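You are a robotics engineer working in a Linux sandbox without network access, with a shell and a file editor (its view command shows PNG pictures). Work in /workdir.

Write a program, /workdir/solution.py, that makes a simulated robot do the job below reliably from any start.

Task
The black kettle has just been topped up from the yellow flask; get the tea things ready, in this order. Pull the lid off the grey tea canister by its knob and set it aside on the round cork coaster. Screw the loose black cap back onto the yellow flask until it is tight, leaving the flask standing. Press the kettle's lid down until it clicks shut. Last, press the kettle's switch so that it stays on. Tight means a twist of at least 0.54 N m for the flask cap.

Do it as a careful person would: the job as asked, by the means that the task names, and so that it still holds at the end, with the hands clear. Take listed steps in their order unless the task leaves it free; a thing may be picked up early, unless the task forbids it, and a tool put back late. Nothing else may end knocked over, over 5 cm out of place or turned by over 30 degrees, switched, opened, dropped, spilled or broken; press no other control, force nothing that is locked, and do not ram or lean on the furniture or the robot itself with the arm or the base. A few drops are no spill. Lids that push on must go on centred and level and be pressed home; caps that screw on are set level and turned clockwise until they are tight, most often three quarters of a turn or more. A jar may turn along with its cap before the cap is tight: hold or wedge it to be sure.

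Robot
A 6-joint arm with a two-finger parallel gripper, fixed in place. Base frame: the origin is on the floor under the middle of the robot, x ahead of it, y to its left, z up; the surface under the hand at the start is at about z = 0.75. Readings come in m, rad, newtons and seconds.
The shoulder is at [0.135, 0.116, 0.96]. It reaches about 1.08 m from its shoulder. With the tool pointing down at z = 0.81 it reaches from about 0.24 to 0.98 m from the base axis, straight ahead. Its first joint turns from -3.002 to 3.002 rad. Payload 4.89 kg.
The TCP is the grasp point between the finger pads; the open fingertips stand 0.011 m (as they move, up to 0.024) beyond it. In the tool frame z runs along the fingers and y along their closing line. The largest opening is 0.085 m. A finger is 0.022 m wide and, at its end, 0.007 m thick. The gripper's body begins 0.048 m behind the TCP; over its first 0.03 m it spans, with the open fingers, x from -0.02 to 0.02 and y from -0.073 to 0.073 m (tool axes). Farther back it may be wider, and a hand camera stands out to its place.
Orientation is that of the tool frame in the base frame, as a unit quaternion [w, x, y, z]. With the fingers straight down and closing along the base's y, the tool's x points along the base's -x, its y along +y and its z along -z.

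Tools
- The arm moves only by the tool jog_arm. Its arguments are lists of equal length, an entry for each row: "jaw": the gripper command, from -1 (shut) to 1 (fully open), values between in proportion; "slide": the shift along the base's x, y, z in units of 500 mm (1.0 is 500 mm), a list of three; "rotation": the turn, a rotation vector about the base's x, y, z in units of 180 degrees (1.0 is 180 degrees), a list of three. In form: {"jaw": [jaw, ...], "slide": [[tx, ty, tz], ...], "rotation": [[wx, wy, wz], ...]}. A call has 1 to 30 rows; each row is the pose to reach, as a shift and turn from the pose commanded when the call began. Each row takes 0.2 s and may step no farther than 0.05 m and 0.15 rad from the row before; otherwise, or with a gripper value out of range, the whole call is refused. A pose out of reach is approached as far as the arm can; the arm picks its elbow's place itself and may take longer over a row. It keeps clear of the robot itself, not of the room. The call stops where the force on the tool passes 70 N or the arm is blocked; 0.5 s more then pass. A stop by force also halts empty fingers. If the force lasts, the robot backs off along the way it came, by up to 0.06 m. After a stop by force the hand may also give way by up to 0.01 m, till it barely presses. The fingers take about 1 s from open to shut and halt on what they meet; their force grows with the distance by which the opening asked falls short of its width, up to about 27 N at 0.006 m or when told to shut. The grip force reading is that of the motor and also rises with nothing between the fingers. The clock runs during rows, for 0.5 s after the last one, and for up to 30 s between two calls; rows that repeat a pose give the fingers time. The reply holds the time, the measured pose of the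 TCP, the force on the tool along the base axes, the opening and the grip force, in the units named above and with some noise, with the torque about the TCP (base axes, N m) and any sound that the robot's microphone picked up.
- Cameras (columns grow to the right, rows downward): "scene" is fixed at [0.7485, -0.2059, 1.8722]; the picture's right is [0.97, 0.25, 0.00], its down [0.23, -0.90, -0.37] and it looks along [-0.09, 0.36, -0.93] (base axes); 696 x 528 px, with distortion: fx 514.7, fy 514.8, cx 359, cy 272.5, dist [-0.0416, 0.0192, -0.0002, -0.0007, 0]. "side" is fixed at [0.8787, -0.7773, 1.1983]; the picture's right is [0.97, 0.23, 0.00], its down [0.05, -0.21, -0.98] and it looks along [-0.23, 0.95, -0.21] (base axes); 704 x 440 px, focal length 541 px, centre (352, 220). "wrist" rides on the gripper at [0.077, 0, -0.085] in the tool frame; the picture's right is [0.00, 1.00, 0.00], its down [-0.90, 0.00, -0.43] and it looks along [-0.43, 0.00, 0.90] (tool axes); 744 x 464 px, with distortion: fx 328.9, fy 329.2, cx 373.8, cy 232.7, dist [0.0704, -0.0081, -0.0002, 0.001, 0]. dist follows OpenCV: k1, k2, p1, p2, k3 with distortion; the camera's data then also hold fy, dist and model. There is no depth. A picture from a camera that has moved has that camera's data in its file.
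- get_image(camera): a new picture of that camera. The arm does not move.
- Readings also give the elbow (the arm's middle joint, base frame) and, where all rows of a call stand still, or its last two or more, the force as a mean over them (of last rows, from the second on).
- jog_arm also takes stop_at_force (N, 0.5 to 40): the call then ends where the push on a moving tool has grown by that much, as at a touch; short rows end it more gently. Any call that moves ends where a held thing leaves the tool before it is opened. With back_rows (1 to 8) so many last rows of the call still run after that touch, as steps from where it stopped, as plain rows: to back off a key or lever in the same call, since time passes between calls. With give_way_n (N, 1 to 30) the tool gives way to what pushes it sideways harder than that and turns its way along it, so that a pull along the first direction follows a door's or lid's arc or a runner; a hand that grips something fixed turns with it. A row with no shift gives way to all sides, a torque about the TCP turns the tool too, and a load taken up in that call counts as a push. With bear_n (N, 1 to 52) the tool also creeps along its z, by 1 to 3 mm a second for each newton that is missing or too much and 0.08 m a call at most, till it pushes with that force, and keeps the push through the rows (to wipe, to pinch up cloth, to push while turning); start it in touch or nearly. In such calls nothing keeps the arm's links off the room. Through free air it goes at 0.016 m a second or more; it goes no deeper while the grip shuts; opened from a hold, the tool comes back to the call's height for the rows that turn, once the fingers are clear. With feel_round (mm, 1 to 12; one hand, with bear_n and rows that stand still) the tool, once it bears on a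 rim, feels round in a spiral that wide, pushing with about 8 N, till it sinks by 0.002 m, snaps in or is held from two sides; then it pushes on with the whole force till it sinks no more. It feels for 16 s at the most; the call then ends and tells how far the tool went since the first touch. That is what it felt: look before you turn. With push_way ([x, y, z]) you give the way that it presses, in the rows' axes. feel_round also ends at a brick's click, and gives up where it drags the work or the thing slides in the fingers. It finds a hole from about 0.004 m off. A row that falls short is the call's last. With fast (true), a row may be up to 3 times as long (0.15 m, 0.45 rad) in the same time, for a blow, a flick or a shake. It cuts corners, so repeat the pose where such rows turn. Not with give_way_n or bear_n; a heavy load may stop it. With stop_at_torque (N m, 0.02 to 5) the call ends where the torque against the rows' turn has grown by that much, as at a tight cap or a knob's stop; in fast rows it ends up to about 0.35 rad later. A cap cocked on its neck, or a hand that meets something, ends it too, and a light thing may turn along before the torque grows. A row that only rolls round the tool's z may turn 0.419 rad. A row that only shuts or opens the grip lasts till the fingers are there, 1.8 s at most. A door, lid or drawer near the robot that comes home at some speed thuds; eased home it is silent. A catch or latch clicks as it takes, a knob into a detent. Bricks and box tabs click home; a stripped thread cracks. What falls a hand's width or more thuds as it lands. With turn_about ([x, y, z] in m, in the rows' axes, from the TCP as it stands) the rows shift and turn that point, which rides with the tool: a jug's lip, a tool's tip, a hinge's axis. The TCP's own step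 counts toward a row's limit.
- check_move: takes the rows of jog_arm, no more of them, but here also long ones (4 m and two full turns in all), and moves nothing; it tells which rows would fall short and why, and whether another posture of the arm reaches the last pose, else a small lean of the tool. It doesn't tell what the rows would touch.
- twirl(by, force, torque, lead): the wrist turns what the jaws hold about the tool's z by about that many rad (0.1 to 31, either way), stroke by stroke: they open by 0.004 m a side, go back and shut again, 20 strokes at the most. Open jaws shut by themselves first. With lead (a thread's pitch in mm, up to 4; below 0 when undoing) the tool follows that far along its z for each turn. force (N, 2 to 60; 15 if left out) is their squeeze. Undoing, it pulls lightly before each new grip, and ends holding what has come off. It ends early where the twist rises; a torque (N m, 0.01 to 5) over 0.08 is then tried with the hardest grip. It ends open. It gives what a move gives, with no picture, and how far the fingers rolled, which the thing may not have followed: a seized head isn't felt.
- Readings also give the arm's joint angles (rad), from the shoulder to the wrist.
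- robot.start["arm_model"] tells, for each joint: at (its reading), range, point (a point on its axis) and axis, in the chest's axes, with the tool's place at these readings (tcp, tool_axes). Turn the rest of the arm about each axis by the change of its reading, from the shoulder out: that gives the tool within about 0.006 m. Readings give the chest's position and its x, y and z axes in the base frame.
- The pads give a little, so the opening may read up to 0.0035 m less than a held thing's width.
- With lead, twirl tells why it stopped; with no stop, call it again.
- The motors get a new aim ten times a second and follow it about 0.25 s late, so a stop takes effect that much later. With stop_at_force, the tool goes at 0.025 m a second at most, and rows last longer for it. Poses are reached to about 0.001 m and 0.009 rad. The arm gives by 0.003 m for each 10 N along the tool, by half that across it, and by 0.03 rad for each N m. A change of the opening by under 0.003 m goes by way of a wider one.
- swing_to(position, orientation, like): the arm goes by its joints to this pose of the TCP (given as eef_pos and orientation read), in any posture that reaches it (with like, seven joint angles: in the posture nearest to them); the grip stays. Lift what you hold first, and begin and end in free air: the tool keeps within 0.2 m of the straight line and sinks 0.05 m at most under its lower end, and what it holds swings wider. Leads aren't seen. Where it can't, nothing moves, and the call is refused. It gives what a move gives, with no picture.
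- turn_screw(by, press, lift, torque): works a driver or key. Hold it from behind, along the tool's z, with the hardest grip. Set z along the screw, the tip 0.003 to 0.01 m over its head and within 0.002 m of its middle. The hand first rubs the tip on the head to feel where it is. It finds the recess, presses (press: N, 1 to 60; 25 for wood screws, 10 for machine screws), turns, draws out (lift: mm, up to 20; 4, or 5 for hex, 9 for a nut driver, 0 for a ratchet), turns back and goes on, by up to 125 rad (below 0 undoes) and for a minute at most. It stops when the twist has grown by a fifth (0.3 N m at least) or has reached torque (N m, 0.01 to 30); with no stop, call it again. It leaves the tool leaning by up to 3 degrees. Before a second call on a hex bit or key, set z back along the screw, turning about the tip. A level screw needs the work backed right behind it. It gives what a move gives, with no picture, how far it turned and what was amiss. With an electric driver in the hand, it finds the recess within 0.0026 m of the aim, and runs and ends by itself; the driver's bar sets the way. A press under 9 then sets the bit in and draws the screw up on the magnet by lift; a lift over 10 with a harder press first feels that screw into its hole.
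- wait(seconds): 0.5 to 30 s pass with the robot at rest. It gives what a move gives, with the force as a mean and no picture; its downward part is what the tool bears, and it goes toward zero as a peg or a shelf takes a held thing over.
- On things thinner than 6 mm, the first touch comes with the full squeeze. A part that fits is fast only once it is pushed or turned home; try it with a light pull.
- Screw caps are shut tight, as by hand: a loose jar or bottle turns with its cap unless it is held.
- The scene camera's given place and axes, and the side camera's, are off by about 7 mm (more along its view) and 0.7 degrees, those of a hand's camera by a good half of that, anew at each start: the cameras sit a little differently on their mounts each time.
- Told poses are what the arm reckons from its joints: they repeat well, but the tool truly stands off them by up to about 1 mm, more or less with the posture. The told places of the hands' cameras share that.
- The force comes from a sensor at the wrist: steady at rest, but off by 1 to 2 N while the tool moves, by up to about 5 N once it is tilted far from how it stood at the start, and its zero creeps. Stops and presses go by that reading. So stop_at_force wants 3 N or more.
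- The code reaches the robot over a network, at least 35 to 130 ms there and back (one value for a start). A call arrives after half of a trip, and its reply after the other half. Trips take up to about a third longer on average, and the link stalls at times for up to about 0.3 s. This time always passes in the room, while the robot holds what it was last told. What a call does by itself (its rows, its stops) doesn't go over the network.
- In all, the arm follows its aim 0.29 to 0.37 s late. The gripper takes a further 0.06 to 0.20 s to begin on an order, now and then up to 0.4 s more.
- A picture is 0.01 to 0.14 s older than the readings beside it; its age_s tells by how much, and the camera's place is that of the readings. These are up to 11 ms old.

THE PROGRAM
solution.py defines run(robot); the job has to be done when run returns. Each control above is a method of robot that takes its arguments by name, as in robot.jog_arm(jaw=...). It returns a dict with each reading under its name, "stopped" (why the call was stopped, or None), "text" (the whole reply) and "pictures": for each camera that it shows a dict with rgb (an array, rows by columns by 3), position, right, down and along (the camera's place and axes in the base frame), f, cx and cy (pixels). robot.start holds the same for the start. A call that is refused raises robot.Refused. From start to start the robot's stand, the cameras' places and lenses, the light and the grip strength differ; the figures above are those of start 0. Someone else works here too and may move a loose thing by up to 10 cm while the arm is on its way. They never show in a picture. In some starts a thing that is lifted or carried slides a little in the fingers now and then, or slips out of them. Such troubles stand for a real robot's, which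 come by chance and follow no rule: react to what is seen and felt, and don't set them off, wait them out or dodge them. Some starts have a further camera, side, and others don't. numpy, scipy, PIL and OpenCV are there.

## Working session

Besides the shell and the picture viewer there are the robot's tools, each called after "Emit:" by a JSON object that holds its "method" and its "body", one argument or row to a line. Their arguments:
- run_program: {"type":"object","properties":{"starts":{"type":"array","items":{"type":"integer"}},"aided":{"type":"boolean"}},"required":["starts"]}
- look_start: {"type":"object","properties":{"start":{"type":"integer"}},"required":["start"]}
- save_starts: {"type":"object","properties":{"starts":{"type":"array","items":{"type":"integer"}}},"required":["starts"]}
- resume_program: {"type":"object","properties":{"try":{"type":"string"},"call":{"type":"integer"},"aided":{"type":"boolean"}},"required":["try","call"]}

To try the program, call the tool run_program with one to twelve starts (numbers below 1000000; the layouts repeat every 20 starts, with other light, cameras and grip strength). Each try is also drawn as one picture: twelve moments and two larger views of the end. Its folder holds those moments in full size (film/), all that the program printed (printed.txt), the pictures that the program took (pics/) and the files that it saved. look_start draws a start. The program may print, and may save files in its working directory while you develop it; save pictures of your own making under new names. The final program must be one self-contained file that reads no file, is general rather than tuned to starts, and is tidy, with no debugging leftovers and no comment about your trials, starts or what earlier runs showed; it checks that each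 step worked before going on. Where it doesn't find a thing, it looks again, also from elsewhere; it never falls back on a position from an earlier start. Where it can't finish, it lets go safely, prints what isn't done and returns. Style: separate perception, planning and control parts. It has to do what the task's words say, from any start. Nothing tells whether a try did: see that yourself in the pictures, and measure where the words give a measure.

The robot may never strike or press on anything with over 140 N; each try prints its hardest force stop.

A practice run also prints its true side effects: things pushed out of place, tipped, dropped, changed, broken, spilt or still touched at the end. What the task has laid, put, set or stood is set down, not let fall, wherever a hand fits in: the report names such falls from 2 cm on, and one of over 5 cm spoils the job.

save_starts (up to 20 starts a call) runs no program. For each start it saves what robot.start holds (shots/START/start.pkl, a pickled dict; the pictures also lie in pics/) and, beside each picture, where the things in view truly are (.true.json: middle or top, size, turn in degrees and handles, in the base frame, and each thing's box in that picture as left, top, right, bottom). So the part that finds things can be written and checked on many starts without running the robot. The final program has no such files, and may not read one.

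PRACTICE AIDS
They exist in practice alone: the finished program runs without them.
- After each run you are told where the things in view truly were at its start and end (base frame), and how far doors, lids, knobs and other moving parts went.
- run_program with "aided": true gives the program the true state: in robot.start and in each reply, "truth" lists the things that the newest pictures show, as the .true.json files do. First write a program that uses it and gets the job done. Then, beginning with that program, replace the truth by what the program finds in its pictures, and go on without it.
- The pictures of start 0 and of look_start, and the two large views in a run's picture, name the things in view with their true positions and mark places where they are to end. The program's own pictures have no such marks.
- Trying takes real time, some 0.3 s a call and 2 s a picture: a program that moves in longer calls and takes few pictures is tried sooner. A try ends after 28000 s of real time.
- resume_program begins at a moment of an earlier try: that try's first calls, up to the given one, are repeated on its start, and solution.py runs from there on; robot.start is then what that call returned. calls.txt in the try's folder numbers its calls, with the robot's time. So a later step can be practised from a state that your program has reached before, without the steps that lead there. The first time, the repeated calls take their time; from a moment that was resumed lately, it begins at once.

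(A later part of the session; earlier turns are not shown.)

```bash
cd /workdir; ls; ls runs | tail -20; wc -l src/*; cat src/p1_common.py src/p3_planning.py
```

```text
dev
pics
runs
shots
solution.py
src
start0
004_start0
005_start0
006_start0
007_start0
008_start0
009_start0
010_start0
011_start0
012_start0
013_start0
014_start1
014_start2
014_start3
014_start4
014_start5
014_start6
015_start1
015_start3
015_start5
015_start7
   91 src/p1_common.py
  284 src/p2_perception.py
  335 src/p3_planning.py
  126 src/p4_control.py
  400 src/p5_task.py
 1236 total
"""Get the tea things ready: canister lid onto the coaster, flask capped, kettle shut and on.

The parts, in order: geometry, perception, planning, control and the job itself.
Lengths are in metres and angles in radians; poses are in the robot's base frame.
"""
from copy import copy
from dataclasses import dataclass
from itertools import product

import cv2
import numpy as np
from scipy.ndimage import gaussian_filter1d
from scipy.spatial.distance import cdist
from scipy.spatial.transform import Rotation

# ======================================================================================
# Geometry
# ======================================================================================

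UP = np.array([0.0, 0.0, 1.0])
TABLE_Z = 0.75
SAFE_Z = TABLE_Z + 0.26         # a TCP this high clears everything but the kettle's open lid
MAX_GAP = 0.085
CAMERA_IN_TOOL = np.array([0.077, 0.0, -0.085])

# Sizes of the things; heights count from each thing's foot.
CANISTER_RADIUS, CANISTER_HEIGHT = 0.053, 0.135
LID_RADIUS, LID_HEIGHT, LID_SKIRT = 0.056, 0.044, 0.014
KNOB_RADIUS, KNOB_LEVEL = 0.0104, 0.0395
COASTER_RADIUS, COASTER_HEIGHT = 0.050, 0.006
FLASK_RADIUS, FLASK_HEIGHT, MOUTH_RADIUS = 0.038, 0.212, 0.0197
CAP_RADIUS, CAP_HEIGHT = 0.028, 0.022
CAP_SEAT, CAP_HOME = 0.196, 0.193       # the cap's foot on the flask: laid on, and screwed down

# The kettle in its own frame: origin on the table under its axis, x towards the handle.
KETTLE_HINGE = np.array([0.062, 0.0, 0.215])
KETTLE_LID_OPEN = np.radians(82)
KETTLE_LID_TOP = 0.221
KETTLE_SWITCH = np.array([0.055, -0.096, 0.042])


class Setback(Exception):
    """An attempt at a step of the job has not worked."""


def rotation(vector):
    return Rotation.from_rotvec(vector).as_matrix()


def rotation_between(first, second):
    """The rotation vector, about the base axes, that turns one frame into another."""
    return Rotation.from_matrix(second @ first.T).as_rotvec()


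def level_direction(angle):
    return np.array([np.cos(angle), np.sin(angle), 0.0])


def bearing(vector):
    return np.arctan2(vector[1], vector[0])


def level_distance(first, second):
    return np.hypot(first[0] - second[0], first[1] - second[1])


def at_height(point, z):
    return np.array([point[0], point[1], z])


def hand_frame(heading, lean=0.0, roll=0.0):
    """Fingers down, tipped by lean towards heading; at roll 0 the camera trails behind them."""
    return (rotation([0, 0, heading]) @ rotation([0, -lean, 0]) @ np.diag([-1.0, 1.0, -1.0])
            @ rotation([0, 0, roll]))


def fingertip_reach(gap):
    """How far the fingertips stand beyond the TCP at this opening."""
    return 0.024 - 0.013 * (gap / MAX_GAP) ** 3


@dataclass
class Place:
    """Where a thing stands: the middle of its foot and its turn about the vertical."""
    foot: np.ndarray
    yaw: float = 0.0

    def point(self, local):
        return self.foot + np.asarray(local) @ rotation([0, 0, self.yaw]).T


# ======================================================================================
# Planning
# ======================================================================================

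KNOB_IN_TOOL = np.array([-0.002, 0.0, 0.016])   # where the pads hold the knob's head
KNOB_GAP = 0.044                                # opening on the way to and from the knob
KETTLE_LID_GAP = 0.044                          # fingertips on both sides of the lid's knob
CAP_TOP_GAP = 0.028                             # both fingertips well inside the cap's top
CAP_BELOW_TCP = 0.0245                          # the held cap's foot, with the fingertips just above it
HOVER = 0.055                                   # height over a grasp from which the last look is taken


def beads(first, last, radius, count):
    """A row of spheres, each as x, y, z, radius."""
    return np.column_stack([np.linspace(first, last, count), np.full(count, radius)])


def placed(spheres, position, frame):
    """Spheres given in the tool frame, in the base frame."""
    return np.column_stack([position + spheres[:, :3] @ frame.T, spheres[:, 3]])


def hand_spheres(gap):
    """Spheres that enclose the fingers, gripper, camera and flange, in the tool frame."""
    half, tip, share = gap / 2, fingertip_reach(gap), gap / MAX_GAP
    parts = [beads((0, 0, -0.068), (0, 0, -0.100), 0.026, 3),
             beads((0, 0, -0.120), (0, 0, -0.275), 0.039, 10),
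             beads((0.040, 0, -0.125), (0.070, 0, -0.110), 0.012, 3),
             beads((0.083, 0, -0.101), (0.083, 0, -0.101), 0.022, 1)]
    for side in (1, -1):
        knuckle = (0, side * (0.051 + 0.008 * share), -0.068 - 0.018 * share)
        parts += [beads((x, side * (half + 0.005), tip - 0.0055),
                        (x, side * (half + 0.007), tip - 0.040), 0.0055, 6) for x in (-0.006, 0.006)]
        parts += [beads((0, side * (half + 0.014), tip - 0.047), knuckle, 0.015, 5),
                  beads(knuckle, (0, side * 0.030, -0.085), 0.016, 3),
                  beads((-0.046, side * 0.008, -0.092), (-0.046, side * 0.008, -0.118), 0.012, 3),
                  beads((0.027, side * 0.008, -0.108), (0.027, side * 0.008, -0.120), 0.012, 2)]
    return np.vstack(parts)


def disc_spheres(middle, radius, thickness):
    """Spheres that fill a level disc."""
    angles, rim = np.linspace(0, 2 * np.pi, 20, endpoint=False), radius - thickness / 2
    centres = [middle + share * rim * level_direction(angle) for share, angle in product((0.2, 0.6, 1.0), angles)]
    return np.column_stack([centres, np.full(len(centres), thickness / 2 + 0.002)])


def lid_spheres(foot):
    return disc_spheres(foot + 0.012 * UP, LID_RADIUS, 0.024)


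class ArmModel:
    """Kinematics and bulk of the arm."""

    SHOULDER, ELBOW, WRIST_PITCH, WRIST_ROLL = 1, 2, 3, 5
    LIMIT_MARGIN = 0.07
    WRIST_TO_TCP = 0.242

    def __init__(self, start):
        model = start["arm_model"]
        chest, axes = np.array(start["chest position"]), np.array(start["chest axes"])
        self.moving = [i for i, (low, high) in enumerate(model["range"]) if high > low]
        self.home = np.array(model["at"])[self.moving]
        self.limits = np.array(model["range"])[self.moving].T
        self.points = chest + np.array(model["point"])[self.moving] @ axes
        self.axes = np.array(model["axis"])[self.moving] @ axes
        self.axes /= np.linalg.norm(self.axes, axis=1, keepdims=True)
        self.tcp = chest + np.array(model["tcp"]) @ axes
        self.frame = Rotation.from_matrix((np.array(model["tool_axes"]) @ axes).T).as_matrix()
        self._hands = {}

    def forward(self, joints):
        """The TCP, the tool frame, and a point and a direction for each joint's axis."""
        frame, shift, points, axes = np.eye(3), np.zeros(3), [], []
        turns = rotation(self.axes * (joints - self.home)[:, None])
        for point, axis, turn in zip(self.points, self.axes, turns):
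            points.append(frame @ point + shift)
            axes.append(frame @ axis)
            shift = shift + frame @ (point - turn @ point)
            frame = frame @ turn
        return frame @ self.tcp + shift, frame @ self.frame, np.array(points), np.array(axes)

    def solve(self, position, frame, seed=None):
        """Joint angles for a pose, or None. With a seed, those that follow on from it."""
        joints = np.array([bearing(position), 0.6, 1.2, 1.8, np.pi / 2, 0.0]) if seed is None else seed.copy()
        if seed is None:
            _, now, _, axes = self.forward(joints)
            joints[self.WRIST_ROLL] = rotation_between(now, frame) @ axes[self.WRIST_ROLL]
        stretched = 0
        for _ in range(25):
            tcp, now, points, axes = self.forward(joints)
            error = np.concatenate([position - tcp, 0.3 * rotation_between(now, frame)])
            if np.abs(error).max() < 1e-4:
                break
            jacobian = np.vstack([np.cross(axes, tcp - points).T, 0.3 * axes.T])
            step = jacobian.T @ np.linalg.solve(jacobian @ jacobian.T + 1e-6 * np.eye(6), error)
            joints += step * min(1.0, 0.5 / np.abs(step).max())
            if joints[self.ELBOW] < self.limits[0, self.ELBOW]:
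                joints[self.ELBOW] = self.limits[0, self.ELBOW]
                stretched += 1
                if stretched > 2:
                    return None
        else:
            return None
        if seed is None:
            joints[self.WRIST_ROLL] = (joints[self.WRIST_ROLL] + np.pi) % (2 * np.pi) - np.pi
        within = (joints > self.limits[0] + self.LIMIT_MARGIN) & (joints < self.limits[1] - self.LIMIT_MARGIN)
        return joints if within.all() else None

    def raised(self, joints, z):
        """The posture swung up at the shoulder, the tool frame kept, till the TCP is at z."""
        joints = joints.copy()
        for _ in range(40):
            if self.forward(joints)[0][2] >= z:
                break
            joints[[self.SHOULDER, self.WRIST_PITCH]] -= 0.02
        return joints

    def spheres(self, joints, gap, load=None):
        """Spheres that enclose the arm, the hand and a load (spheres in the tool frame)."""
        tcp, frame, points, axes = self.forward(joints)
        key = round(gap, 3)
        if key not in self._hands:
            self._hands[key] = hand_spheres(key)
        hand = self._hands[key] if load is None else np.vstack([self._hands[key], load])

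        def across(index, offset):
            side = axes[self.SHOULDER]
            return points[index] + side * (offset - (points[index] - points[0]) @ side)

        return np.vstack([placed(hand, tcp, frame),
                          beads(points[4] - 0.03 * axes[4], tcp - self.WRIST_TO_TCP * frame[:, 2], 0.042, 6),
                          beads(across(3, -0.02), points[4], 0.042, 6),
                          beads(across(2, 0.007), across(3, 0.007), 0.042, 14),
                          beads(across(2, 0.0), across(2, 0.16), 0.062, 4),
                          beads(across(1, 0.138), across(2, 0.138), 0.055, 10)])


def columns_of(name, place):
    """A thing as upright cylinders on the table, each as x, y, radius, top."""
    shapes = {"flask": [((0, 0), FLASK_RADIUS, 0.195), ((0, 0), CAP_RADIUS, FLASK_HEIGHT + 0.004)],
              "canister": [((0, 0), CANISTER_RADIUS, CANISTER_HEIGHT)],
              "lid": [((0, 0), LID_RADIUS, 0.024), ((0, 0), KNOB_RADIUS, LID_HEIGHT)],
              "cap": [((0, 0), CAP_RADIUS, CAP_HEIGHT)],
              "coaster": [((0, 0), COASTER_RADIUS, COASTER_HEIGHT)],
              "kettle": [((0, 0), 0.090, 0.023), ((0, 0), 0.078, 0.12), ((0, 0), 0.070, 0.228),
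                         ((-0.06, 0), 0.02, 0.215), ((-0.012, 0), 0.014, 0.245),
                         ((0.095, 0), 0.018, 0.205), ((0.125, 0), 0.018, 0.205)],
              "open kettle lid": [((0.062, y), 0.026, 0.34) for y in (-0.045, -0.015, 0.015, 0.045)]}
    shapes["capped flask"] = shapes["flask"]
    return [(*place.point((*offset, 0))[:2], radius, place.foot[2] + top)
            for offset, radius, top in shapes[name]]


class Planner:
    """Chooses hand poses and paths that keep the arm clear of the things found so far."""

    ROOMY = 0.03
    LEAST_ROOM = 0.002

    def __init__(self, model, places):
        self.model = model
        self.places = places

    def obstacles(self, without=()):
        columns = [column for name, place in self.places.items() if name not in without
                   for column in columns_of(name, place)]
        return np.array(columns).reshape(-1, 4)

    def room_of(self, spheres, obstacles):
        """The least distance between spheres and obstacles, up to ROOMY."""
        x, y, z, radius = spheres.T[:, :, None]
        beside = np.hypot(x - obstacles[:, 0], y - obstacles[:, 1]) - obstacles[:, 2]
        above = z - obstacles[:, 3]
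        distance = (np.hypot(np.maximum(beside, 0), np.maximum(above, 0))
                    + np.minimum(np.maximum(beside, above), 0) - radius)
        return distance.min(initial=self.ROOMY)

    def room(self, joints, gap, obstacles, load=None):
        return self.room_of(self.model.spheres(joints, gap, load), obstacles)

    def room_along(self, positions, frame, gap, obstacles, load=None, floor=-np.inf):
        """The least room on straight lines through these positions; -inf if out of reach."""
        joints = self.model.solve(positions[0], frame)
        if joints is None:
            return -np.inf
        least = self.room(joints, gap, obstacles, load)
        for first, last in zip(positions, positions[1:]):
            count = int(np.linalg.norm(last - first) / 0.025) + 1
            for position in np.linspace(first, last, count + 1)[1:]:
                if least < floor:
                    return least
                joints = self.model.solve(position, frame, joints)
                if joints is None:
                    return -np.inf
                least = min(least, self.room(joints, gap, obstacles, load))
        return least

    def transit(self, joints, position, frame, gap, load=None):
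        """Poses that lead up from a posture, over the things in between and down to a pose."""
        obstacles, goal = self.obstacles(), self.model.solve(position, frame)
        if goal is None:
            raise Setback("a pose is out of reach")
        room_here, room_there = (self.room(end, gap, obstacles, load) for end in (joints, goal))
        if room_there < -0.005:
            raise Setback("something stands where the hand has to go")
        wanted = min(0.025, room_here - 0.002, room_there - 0.002)
        options = []
        for z in SAFE_Z + np.array([0.0, 0.06, 0.12, 0.18, 0.26]):
            corners = [joints, self.model.raised(joints, z), self.model.raised(goal, z), goal]
            path = np.vstack([np.linspace(first, last, int(np.abs(last - first).max() / 0.03) + 2)
                              for first, last in zip(corners, corners[1:])])
            options.append((min(self.room(posture, gap, obstacles, load) for posture in path), path))
            if options[-1][0] >= wanted:
                break
        least, path = max(options, key=lambda option: option[0])
        if least < min(wanted, self.LEAST_ROOM):
            raise Setback("there is no clear way for the arm")
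        return [self.model.forward(posture)[:2] for posture in path[1:-1]] + [(position, frame)]

    def view(self, target, stances, distance, aside, gap):
        """A clear pose at a safe height that shows the target from at least this distance.

        It is taken in the first of the stances (the hand's lean and roll, in degrees) that
        has one. aside is the slope by which the target lies to the right in the picture.
        """
        ray = np.array([-0.32, aside, 0.95]) / np.hypot(1, aside)
        obstacles = self.obstacles()
        for extra, stance in product((0.0, 0.06, 0.14), stances):
            frame = hand_frame(bearing(target), *np.radians(stance))
            position = target - frame @ (CAMERA_IN_TOOL + distance * ray)
            position -= frame @ ray * (extra + max(SAFE_Z - position[2], 0) / -(frame @ ray)[2])
            joints = self.model.solve(position, frame)
            if joints is not None and self.room(joints, gap, obstacles) > 0.02:
                return position, frame
        raise Setback("the hand has no room to look")

    @staticmethod
    def lid_way(lid, rest, frame):
        """The TCP's way from its grip on the knob to where the lid's foot is at rest."""
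        carry_z = max(lid.foot[2] + LID_SKIRT, rest[2]) + 0.018
        feet = [lid.foot, at_height(lid.foot, carry_z),
                at_height(rest, carry_z) - 0.012 * level_direction(bearing(rest)),
                at_height(rest, min(carry_z, rest[2] + 0.08)), rest]
        return [foot + KNOB_LEVEL * UP - frame @ KNOB_IN_TOOL for foot in feet]

    def lid_move(self, lid, coaster):
        """The hand frame that can take the lid to the coaster, and where its foot is to rest.

        The lid's skirt is wider than the coaster: dead centred it would go round the cork
        and stand on the table, so it is set a little to one side, where the cork bears it.
        """
        obstacles, hand = self.obstacles(without=("lid", "coaster")), hand_spheres(KNOB_GAP)
        outward = bearing(coaster.foot)
        options = []
        for lean, swing in product(np.radians(np.arange(22, 52, 2)), np.radians(np.arange(-54, 55, 3))):
            frame = hand_frame(outward + swing, lean, np.pi)
            for shift, side in product((0.012, 0.018, 0.026), np.radians([0, 50, -50, 100, -100])):
                rest = coaster.foot - shift * level_direction(outward + side) + COASTER_HEIGHT * UP
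                penalty = 0.004 * lean + 0.001 * abs(swing) + 0.0002 * abs(side) + 0.7 * shift
                lowest = rest + (KNOB_LEVEL - 0.003) * UP - frame @ KNOB_IN_TOOL
                room = self.room_of(placed(hand, lowest, frame), obstacles)
                options.append((min(room, 0.015) - penalty, penalty, frame, rest))
        best, best_score = None, -np.inf
        for hope, penalty, frame, rest in sorted(options, key=lambda option: -option[0]):
            if hope <= best_score or hope + penalty < -0.003:
                continue
            way = self.lid_way(lid, rest, frame)
            backwards = [way[-1] - 0.003 * UP, *way[-2::-1], way[0] + HOVER * UP]
            floor = max(best_score + penalty, -0.003)
            room = self.room_along(backwards, frame, KNOB_GAP, obstacles, floor=floor)
            if room > floor:
                best, best_score = (frame, rest), min(room, 0.015) - penalty
        if best is None:
            raise Setback("the hand has no room to take the lid to the coaster")
        return best

    def cap_frame(self, cap):
        """The upright hand frame with the most room round the cap, the wrist rather wound back."""
        obstacles, hand = self.obstacles(without=("cap", "coaster")), hand_spheres(MAX_GAP)
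        position = cap.foot + CAP_BELOW_TCP * UP
        options = []
        for roll in np.radians(np.arange(-160, 171, 10)):
            frame = hand_frame(bearing(position), 0, roll)
            room = self.room_along([position, at_height(position, SAFE_Z)], frame, MAX_GAP, obstacles)
            hand_room = self.room_of(placed(hand, position, frame), obstacles)
            options.append((room + hand_room - 0.001 * roll, room, frame))
        _, room, frame = max(options, key=lambda option: option[0])
        if room < self.LEAST_ROOM:
            raise Setback("the hand has no room to take the cap")
        return frame

    def wound_back(self, position):
        """The upright hand frame at this place that leaves the wrist the longest clockwise turn."""
        frame = hand_frame(bearing(position))
        joints = self.model.solve(position, frame)
        if joints is None:
            raise Setback("the flask is out of reach")
        roll = self.model.limits[0, ArmModel.WRIST_ROLL] + 0.3 - joints[ArmModel.WRIST_ROLL]
        return frame @ rotation([0, 0, roll])

    @staticmethod
    def kettle_view(kettle):
        """A pose over the kettle's open lid from which the switch shows against the table."""
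        return kettle.point([0.02, -0.12, 0.44]), hand_frame(kettle.yaw)

    @staticmethod
    def kettle_lid_sweep(kettle):
        """The hand frame and the TCP's arc that takes two fingertips down over the kettle's lid."""
        arc = []
        for angle in np.radians(np.linspace(98, 8, 16)):
            along = np.array([-np.cos(angle), 0, np.sin(angle)])
            outside = np.array([np.sin(angle), 0, np.cos(angle)])
            corner = KETTLE_HINGE + 0.086 * along + 0.014 * outside
            arc.append(kettle.point(corner + [0.011, 0, fingertip_reach(KETTLE_LID_GAP)]))
        return hand_frame(kettle.yaw), arc

    def switch_press(self, kettle):
        """The hand frame with the most room at the switch, and the TCP's way to just over it."""
        obstacles, paddle = self.obstacles(), kettle.point(KETTLE_SWITCH)
        inward = bearing(kettle.foot - paddle)
        options = []
        for lean, swing in product(np.radians([10, 15, 20, 25]), np.radians([0, 15, -15, 30, -30, 45])):
            frame = hand_frame(inward + swing, lean)
            touch = paddle - fingertip_reach(0) * frame[:, 2] + 0.011 * np.sin(lean) * UP
            touch -= 0.008 * level_direction(inward + swing)
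            way = [touch + 0.012 * UP - 0.2 * frame[:, 2], touch + 0.012 * UP]
            room = self.room_along([*way, touch - 0.012 * UP], frame, 0.0, obstacles[obstacles[:, 3] > paddle[2] + 0.1])
            options.append((room - 0.004 * abs(swing) - 0.004 * lean, room, frame, way))
        _, room, frame, way = max(options, key=lambda option: option[0])
        if room < self.LEAST_ROOM:
            raise Setback("the hand has no room at the kettle's switch")
        return frame, way
```

```bash
cd /workdir; cat src/p4_control.py src/p5_task.py
```

```text
# ======================================================================================
# Control
# ======================================================================================

class Arm:
    """Moves the arm and keeps its latest readings."""

    ROWS_PER_CALL = 30

    def __init__(self, robot, model):
        self.robot = robot
        self.model = model
        self.reading = robot.start
        self.opening = min(self.gap, MAX_GAP)
        self.sounds = []

    @property
    def position(self):
        return np.array(self.reading["eef_pos"])

    @property
    def frame(self):
        w, x, y, z = self.reading["orientation"]
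        return Rotation.from_quat([x, y, z, w]).as_matrix()

    @property
    def joints(self):
        return np.array(self.reading["joint angles"])[self.model.moving]

    @property
    def gap(self):
        return self.reading["finger_gap"]

    @property
    def twist(self):
        """The torque on the tool against a clockwise turn, as seen from above."""
        return self.reading["moment"][2]

    @property
    def stopped(self):
        return self.reading["stopped"]

    @property
    def roll_left(self):
        """How far the wrist can still turn clockwise."""
        return self.model.limits[1, ArmModel.WRIST_ROLL] - self.joints[ArmModel.WRIST_ROLL]

    def heard(self, sound):
        return any(sound in line for line in self.sounds)

    def _jog(self, shifts, turns, **options):
        self.reading = self.robot.jog_arm(jaw=[2 * self.opening / MAX_GAP - 1] * len(shifts),
                                          slide=(np.asarray(shifts) / 0.5).tolist(),
                                          rotation=(np.asarray(turns) / np.pi).tolist(), **options)
        self.sounds += [line for line in self.reading["text"].splitlines() if line.startswith("heard")]

    def shift(self, by, rows, turn=0.0, **options):
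        """Shift, and turn clockwise, from the commanded pose. True if nothing stopped it."""
        shares = np.arange(1, rows + 1)[:, None] / rows
        self._jog(shares * np.asarray(by, float), shares * -turn * UP, **options)
        return not self.stopped

    def set_gap(self, gap):
        self.opening = gap
        self.shift(np.zeros(3), 1)

    def grip(self):
        self.opening = 0.0
        self.shift(np.zeros(3), 2)

    def holds(self, width):
        return self.opening == 0 and abs(self.gap - width) < 0.004

    def follow(self, poses, step=0.04, **options):
        """Go through these poses, easing in and out. True if the last one was reached."""
        positions = np.array([self.position] + [position for position, _ in poses])
        frames = [self.frame] + [frame for _, frame in poses]
        turns = [rotation_between(first, last) for first, last in zip(frames, frames[1:])]
        lengths = np.maximum(np.linalg.norm(np.diff(positions, axis=0), axis=1) / step,
                             np.linalg.norm(turns, axis=1) / 0.125) + 1e-9
        marks = np.concatenate([[0], np.cumsum(lengths)])
        paces = np.ones(int(marks[-1]) + 2)
        paces[[0, -1]] = 0.5
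        rows = []
        for mark in np.cumsum(paces) / paces.sum() * marks[-1]:
            i = min(np.searchsorted(marks, mark) - 1, len(turns) - 1)
            share = (mark - marks[i]) / lengths[i]
            rows.append((positions[i] + share * (positions[i + 1] - positions[i]),
                         rotation(share * turns[i]) @ frames[i]))
        origin, base = positions[0], frames[0]
        for begin in range(0, len(rows), 22):
            batch = rows[begin:begin + 22]
            self._jog([position - origin for position, _ in batch],
                      [rotation_between(base, frame) for _, frame in batch], **options)
            if self.stopped:
                return False
            origin, base = batch[-1]
        return self.is_at(*poses[-1], tolerance=0.008)

    def is_at(self, position, frame, tolerance):
        return (np.linalg.norm(position - self.position) < tolerance
                and np.linalg.norm(rotation_between(self.frame, frame)) < 10 * tolerance)

    def reach(self, poses, step=0.04, **options):
        """Go through poses that ought to be free."""
        if not self.follow(poses, step, **options):
            raise Setback(f"the arm {self.stopped.split(';')[0] if self.stopped else 'fell short'}")

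    def settle(self, position, frame):
        """Go straight to a pose in free air and trim off what is left of the error."""
        for _ in range(3):
            if not self.is_at(position, frame, tolerance=0.0008):
                self.reach([(position, frame)], step=0.02)

    def lower_to_touch(self, depth, force=4):
        """Sink slowly by up to depth. True if the tool met something."""
        self.shift(-depth * UP, min(self.ROWS_PER_CALL, int(depth / 0.002) + 1), stop_at_force=force)
        return bool(self.stopped) and "force" in self.stopped

    def back_off(self, by):
        """Draw back from the commanded pose, going on if the easing load cuts the call short."""
        goal, frame = self.position + by, self.frame
        if not self.shift(by, min(self.ROWS_PER_CALL, int(np.linalg.norm(by) / 0.015) + 2)):
            self.reach([(goal, frame)], step=0.02)


# ======================================================================================
# The job
# ======================================================================================

LID_ON_CANISTER = TABLE_Z + CANISTER_HEIGHT - LID_SKIRT
LID_SET_DOWN = TABLE_Z + COASTER_HEIGHT / 2
TIGHT_TWIST = 0.54              # N m
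TRIES = 5


def is_set_down(lid):
    return lid.foot[2] < TABLE_Z + CANISTER_HEIGHT / 2


class Workspace:
    """Keeps track of where things are, and takes the hand among them."""

    FROM_ABOVE = [(25, 165), (25, -165), (35, 165), (45, 165), (25, 120), (0, 0)]

    def __init__(self, robot):
        self.robot = robot
        self.model = ArmModel(robot.start)
        self.arm = Arm(robot, self.model)
        self.places = {}
        self.planner = Planner(self.model, self.places)
        self.mount = None

    def travel(self, position, frame, load=None):
        """Go to a pose by a clear way, feeling for the unexpected on the last way down."""
        poses = self.planner.transit(self.arm.joints, position, frame, self.arm.gap, load)
        high = max((i for i, (spot, _) in enumerate(poses) if spot[2] > SAFE_Z - 0.005), default=0) + 1
        self.arm.reach(poses[:high])
        if poses[high:]:
            self.arm.reach(poses[high:], step=0.012, stop_at_force=10)

    def picture(self, camera):
        data = self.robot.get_image(camera=camera)["pictures"][camera]
        mount = self.mount if camera == "wrist" and self.mount is not None else np.zeros(6)
        return Picture(data, self.model.spheres(self.arm.joints, self.arm.gap), mount)

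    def levels(self, name):
        """The heights at which a thing's foot may be."""
        if name != "lid":
            return [TABLE_Z]
        return [LID_ON_CANISTER, LID_SET_DOWN] if "lid" in self.places else [LID_ON_CANISTER]

    def overviews(self):
        """Pictures of the whole table, from one place after another."""
        yield self.picture("scene")
        for heading in (-0.7, 0.3):
            self.travel(0.45 * level_direction(heading) + (TABLE_Z + 0.5) * UP, hand_frame(heading))
            yield self.picture("scene")
        for heading, (distance, lean, roll) in product((0.3, -0.2), ((0.55, 0, 0), (0.8, 0.4, 2.7))):
            self.travel(distance * level_direction(heading) + (TABLE_Z + 0.47) * UP, hand_frame(heading, lean, roll))
            yield self.picture("wrist")

    def find(self, *names):
        """Find roughly where things are, anywhere within the arm's reach."""
        missing = set(names)
        zone = [spot for spot in product(np.arange(0.40, 1.2, 0.15), np.arange(-0.45, 0.5, 0.15))
                if np.hypot(*spot) < 1.17]
        for picture in self.overviews():
            for name in sorted(missing):
                spots = [at_height(spot, z) for spot, z in product(zone, self.levels(name))]
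                score, place = search(picture, LOOKS[name], spots, 0.08)
                if score > LOOKS[name].least_score:
                    self.places[name] = place
                    missing.remove(name)
            if not missing:
                return
        raise Setback("could not find the " + " or the ".join(sorted(missing)))

    def sight(self, name, picture):
        """Measure a thing near its last known place in a hand camera's picture. True if it shows."""
        look, levels = LOOKS[name], self.levels(name)
        if name == "coaster":
            picture = picture.behind(lid_spheres(self.places["lid"].foot))
        place = locate(picture, look, [at_height(self.places[name].foot, z) for z in levels],
                       free_height=name == "lid" or self.mount is None)
        if place is None:
            return False
        if name == "lid":
            for z in levels:
                if abs(place.foot[2] - z) < 0.011:
                    place, _ = fit_outline(picture, look, Place(at_height(place.foot, z)))
            if not is_set_down(place):
                self.places["canister"] = Place(at_height(place.foot, TABLE_Z))
        self.places[name] = place
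        return True

    def measure(self, name, pose_for, load=None):
        """Look at a thing from the safe pose that suits its place, and follow it if it has moved.

        Gives the picture in which it stood where expected.
        """
        for _ in range(TRIES):
            expected = self.places[name]
            self.travel(*pose_for(expected), load)
            picture = self.picture("wrist")
            if not self.sight(name, picture):
                self.find(name)
            elif level_distance(self.places[name].foot, expected.foot) < 0.04:
                return picture
        raise Setback(f"could not get a steady look at the {name}")

    def inspect(self, name, stances=FROM_ABOVE, distance=0.2, aside=0.0):
        return self.measure(name, lambda place: self.planner.view(
            place.foot + LOOKS[name].level * UP, stances, distance, aside, self.arm.gap))

    def confirm(self, name, position, frame):
        """Take a last close look at a thing that is about to be gripped."""
        expected = self.places[name]
        self.travel(position, frame)
        picture = self.picture("wrist")
        if not self.sight(name, picture) or np.linalg.norm(self.places[name].foot - expected.foot) > 0.012:
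            raise Setback(f"the {name} is no longer where it was")
        return picture

    def calibrate(self):
        """Find how the hand camera sits on its mount by looking at the flask's mouth from all round."""
        views = [(-135, 0.26, 0.2), (-45, 0.15, 0.2), (45, 0.26, -0.2), (135, 0.15, -0.2)]
        sightings = {}
        for roll, distance, aside in views + views[-2::-1] + views[1:]:
            picture = self.inspect("flask", [(0, roll), (20, roll)], distance, aside)
            sightings[roll] = picture, self.places["flask"].foot + FLASK_HEIGHT * UP
            if len(sightings) == len(views):
                mount, mouth, error = fit_mount(sightings.values(), TABLE_Z + FLASK_HEIGHT)
                if error < 0.0015:
                    self.mount, self.places["flask"] = mount, Place(at_height(mouth, TABLE_Z))
                    return
        raise Setback("the hand camera's views do not agree")


@dataclass
class Grasp:
    """A thing in the hand: its width, its bulk in the tool frame, and the pose it was taken in."""
    width: float
    load: np.ndarray
    position: np.ndarray
    frame: np.ndarray


class TeaThings:
    """The steps of the job. Each can be tried again from wherever a setback has left things."""

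    def __init__(self, robot):
        self.space = Workspace(robot)
        self.arm, self.planner, self.places = self.space.arm, self.space.planner, self.space.places
        self.grasp = None

    def steps(self):
        return [("finding the things", self.get_bearings),
                ("setting the canister's lid on the coaster", self.move_lid),
                ("screwing the cap onto the flask", self.screw_on_cap),
                ("tightening the cap", self.tighten_cap),
                ("shutting the kettle's lid", self.shut_kettle),
                ("switching the kettle on", self.switch_on)]

    def get_bearings(self):
        self.space.find("flask", "cap", "lid", "coaster", "kettle")
        self.places["canister"] = Place(at_height(self.places["lid"].foot, TABLE_Z))
        self.places["open kettle lid"] = self.places["kettle"]
        self.space.calibrate()

    # Taking hold and letting go

    def take(self, name, grasp):
        """Come down on a thing, grip it and ease it up."""
        arm = self.arm
        arm.settle(at_height(grasp.position, arm.position[2]), grasp.frame)
        arm.reach([(grasp.position, grasp.frame)], step=0.005, stop_at_force=5)
        arm.settle(grasp.position, grasp.frame)
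        arm.grip()
        if not arm.holds(grasp.width):
            raise Setback(f"the fingers missed the {name}")
        self.grasp = grasp
        arm.shift(0.012 * UP, 6)
        self.check_hold(name)

    def check_hold(self, name):
        if not self.arm.holds(self.grasp.width):
            raise Setback(f"the {name} slipped out of the fingers")

    def let_go(self):
        self.grasp = None
        self.arm.set_gap(min(self.arm.gap + 0.023, MAX_GAP))

    def withdraw(self):
        """Put back what the hand holds, and leave it empty at a safe height."""
        arm, grasp = self.arm, self.grasp
        if grasp is not None and arm.holds(grasp.width):
            self.space.travel(grasp.position + 0.03 * UP, grasp.frame, grasp.load)
            arm.lower_to_touch(0.04)
        self.let_go()
        if arm.position[2] < SAFE_Z:
            arm.back_off(min(SAFE_Z - arm.position[2], 0.1) * UP)

    # The canister's lid

    def move_lid(self):
        if not self.lid_is_on_coaster():
            self.carry_lid()
            if not self.lid_is_on_coaster():
                raise Setback("the lid lies beside the coaster")

    def lid_is_on_coaster(self):
        picture = self.space.inspect("lid")
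        lid = self.places["lid"]
        if is_set_down(lid) and level_distance(lid.foot, self.places["coaster"].foot) < LID_RADIUS:
            self.space.sight("coaster", picture)
        else:
            self.space.inspect("coaster")
        return is_set_down(lid) and level_distance(lid.foot, self.places["coaster"].foot) < 0.032

    def carry_lid(self):
        arm, space, planner = self.arm, self.space, self.planner
        coaster = self.places["coaster"]
        frame, rest = planner.lid_move(self.places["lid"], coaster)
        arm.set_gap(KNOB_GAP)
        picture = space.confirm("lid", planner.lid_way(self.places["lid"], rest, frame)[0] + HOVER * UP, frame)
        if space.sight("coaster", picture) and level_distance(self.places["coaster"].foot, coaster.foot) > 0.008:
            raise Setback("the coaster is no longer where it was")
        way = planner.lid_way(self.places["lid"], rest, frame)
        load = lid_spheres(-KNOB_LEVEL * UP)
        load[:, :3] = KNOB_IN_TOOL + load[:, :3] @ frame
        self.take("lid", Grasp(2 * KNOB_RADIUS, load, way[0], frame))
        arm.reach([(position, frame) for position in way[1:-1]], step=0.015)
        self.check_hold("lid")
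        arm.reach([(way[-1] + 0.015 * UP, frame)], step=0.006, stop_at_force=5)
        arm.settle(way[-1] + 0.015 * UP, frame)
        if not arm.lower_to_touch(0.03):
            raise Setback("the lid met nothing to rest on")
        self.let_go()
        self.places["lid"] = Place(at_height(rest, LID_SET_DOWN))
        arm.reach([(way[-2], frame), (way[-3], frame)], step=0.02)

    # The flask's cap

    def screw_on_cap(self):
        arm = self.arm
        self.fetch_cap()
        axis = self.seat_cap()
        seated_z = arm.position[2]
        turned = self.turn_till_snug(axis)
        if seated_z - arm.position[2] < 0.001 and turned < np.pi:
            arm.shift(np.zeros(3), 30, turn=-min(turned + 0.2, 3.0), bear_n=5)
            arm.back_off(0.04 * UP)
            raise Setback("the cap binds on the neck")
        self.let_go()
        del self.places["cap"]
        self.places["capped flask"] = self.places.pop("flask")
        arm.back_off(0.04 * UP)

    def fetch_cap(self):
        space = self.space
        self.arm.set_gap(MAX_GAP)
        space.sight("flask", space.inspect("cap", space.FROM_ABOVE[1:]))
        frame = self.planner.cap_frame(self.places["cap"])
        space.confirm("cap", self.places["cap"].foot + (CAP_BELOW_TCP + HOVER) * UP, frame)
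        load = disc_spheres([0, 0, CAP_BELOW_TCP - CAP_HEIGHT / 2], CAP_RADIUS, CAP_HEIGHT)
        self.take("cap", Grasp(2 * CAP_RADIUS, load, self.places["cap"].foot + CAP_BELOW_TCP * UP, frame))

    def cap_in_hand(self):
        """The held cap's foot as seen from the TCP, with the hand upright."""
        self.check_hold("cap")
        expected = -CAP_BELOW_TCP * UP
        place, share = fit_outline(self.space.picture("wrist"), LOOKS["cap"], Place(self.arm.position + expected), True)
        offset = place.foot - self.arm.position
        if share < 0.6 or level_distance(offset, expected) > 0.005 or abs(offset[2] - expected[2]) > 0.006:
            raise Setback("the cap has slid in the fingers")
        return offset

    def seat_cap(self):
        """Lay the held cap over the flask's neck. Gives the way from the TCP to the cap's axis."""
        arm = self.arm

        def beside_mouth(flask):
            over = at_height(flask.foot, SAFE_Z + 0.012)
            frame = self.planner.wound_back(over)
            return over - 0.05 * frame[:, 0], frame

        for _ in range(3):
            self.space.measure("flask", beside_mouth, self.grasp.load)
            seat = self.places["flask"].foot + CAP_SEAT * UP
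            _, frame = beside_mouth(self.places["flask"])
            arm.reach([(at_height(seat, SAFE_Z), frame)], step=0.02)
            offset = self.cap_in_hand()
            arm.settle(at_height(seat - offset, SAFE_Z - 0.008), frame)
            seated_z = (seat - offset)[2]
            if arm.lower_to_touch(arm.position[2] - seated_z + 0.008) and abs(arm.position[2] - seated_z) < 0.005:
                return at_height(offset, 0)
            arm.back_off((SAFE_Z - arm.position[2]) * UP)
            self.check_hold("cap")
        raise Setback("the cap does not go over the neck")

    def turn_till_snug(self, axis):
        """Screw the gripped cap down, bearing on it to keep the flask still. Gives the turn made."""
        arm, turned = self.arm, 0.0
        about = {"turn_about": axis.tolist()}
        arm.shift(np.zeros(3), 4, bear_n=15)
        idle = arm.twist
        while arm.roll_left > 0.3 and arm.twist < idle + 0.15 and not arm.stopped:
            before, before_frame = arm.roll_left, arm.frame
            arm.shift(np.zeros(3), 30, turn=min(3.0, before - 0.15), bear_n=15, stop_at_torque=0.11, **about)
            turned += before - arm.roll_left
            about = {"turn_about": (arm.frame @ before_frame.T @ about["turn_about"]).tolist()}
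        return turned

    def tighten_cap(self):
        """Twist the cap by its top, bearing down hard so that the table holds the flask.

        Gripped by its sides the cap would slide in the fingers under such a push.
        """
        arm = self.arm
        arm.set_gap(CAP_TOP_GAP)
        self.space.inspect("capped flask", [(25, 120), (25, -120), (0, 0)])
        top = self.places["capped flask"].foot + (CAP_HOME + CAP_HEIGHT + fingertip_reach(CAP_TOP_GAP)) * UP
        frame = hand_frame(bearing(top))
        self.space.travel(at_height(top, SAFE_Z), frame)
        arm.settle(top + 0.012 * UP, frame)
        if not arm.lower_to_touch(0.02):
            raise Setback("the fingertips did not meet the cap")
        arm.shift(np.zeros(3), 10, bear_n=52)
        idle, twists = arm.twist, [0.0]
        while twists[-1] < TIGHT_TWIST + 0.1 and sum(twist > 0.25 for twist in twists) < 7 and len(twists) < 40:
            arm.shift(np.zeros(3), 2, turn=0.07, bear_n=52)
            twists.append(arm.twist - idle)
        screwed_down = abs(arm.position[2] - top[2]) < 0.004
        arm.back_off(0.05 * UP)
        if max(twists) < TIGHT_TWIST + 0.05:
            raise Setback(f"the cap took a twist of only {max(twists):.2f} N m")
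        if not screwed_down:
            raise Setback("the cap is not down on the neck")

    # The kettle

    def look_at_kettle(self):
        picture = self.space.measure("kettle", self.planner.kettle_view)
        if "open kettle lid" in self.places:
            self.places["open kettle lid"] = self.places["kettle"]
        return picture

    def shut_kettle(self):
        arm = self.arm
        arm.set_gap(KETTLE_LID_GAP)
        self.look_at_kettle()
        frame, arc = self.planner.kettle_lid_sweep(self.places["kettle"])
        self.space.travel(arc[0] + 0.07 * UP, frame)
        arm.follow([(position, frame) for position in arc], step=0.005, stop_at_force=12)
        touched = arm.lower_to_touch(0.035, force=12 if arm.heard("click") else 25)
        height = arm.position[2] - fingertip_reach(KETTLE_LID_GAP) - TABLE_Z
        arm.back_off(0.08 * UP)
        if not touched or abs(height - KETTLE_LID_TOP) > 0.006:
            raise Setback("the kettle's lid did not come down under the fingertips")
        if not arm.heard("click"):
            raise Setback("the kettle's lid did not click")
        del self.places["open kettle lid"]

    def switch_on(self):
        arm = self.arm
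        arm.set_gap(0.0)
        if lamp_is_lit(self.look_at_kettle(), self.places["kettle"]):
            return
        frame, (high, low) = self.planner.switch_press(self.places["kettle"])
        self.space.travel(high, frame)
        if arm.follow([(low, frame)], step=0.012, stop_at_force=8):
            arm.settle(low, frame)
            arm.lower_to_touch(0.032, force=8)
            arm.back_off(low - arm.position)
        arm.reach([(high, frame)], step=0.02)
        if not lamp_is_lit(self.look_at_kettle(), self.places["kettle"]):
            raise Setback("the lamp in the kettle's switch is not lit")


def persist(robot, job, step):
    """Try a step till it works. Gives what stood in its way if it never does, else None."""
    job.arm.sounds.clear()
    trouble = None
    for _ in range(TRIES):
        try:
            step()
            return None
        except (Setback, robot.Refused) as setback:
            trouble = setback
        try:
            job.withdraw()
        except (Setback, robot.Refused):
            continue
    return trouble


def run(robot):
    job = TeaThings(robot)
    steps = job.steps()
    for index, (_, step) in enumerate(steps):
        trouble = persist(robot, job, step)
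        if trouble is not None:
            print(f"Stopped: {trouble}. Not done: " + "; ".join(title for title, _ in steps[index:]) + ".")
            return
    print("The tea things are ready.")
```

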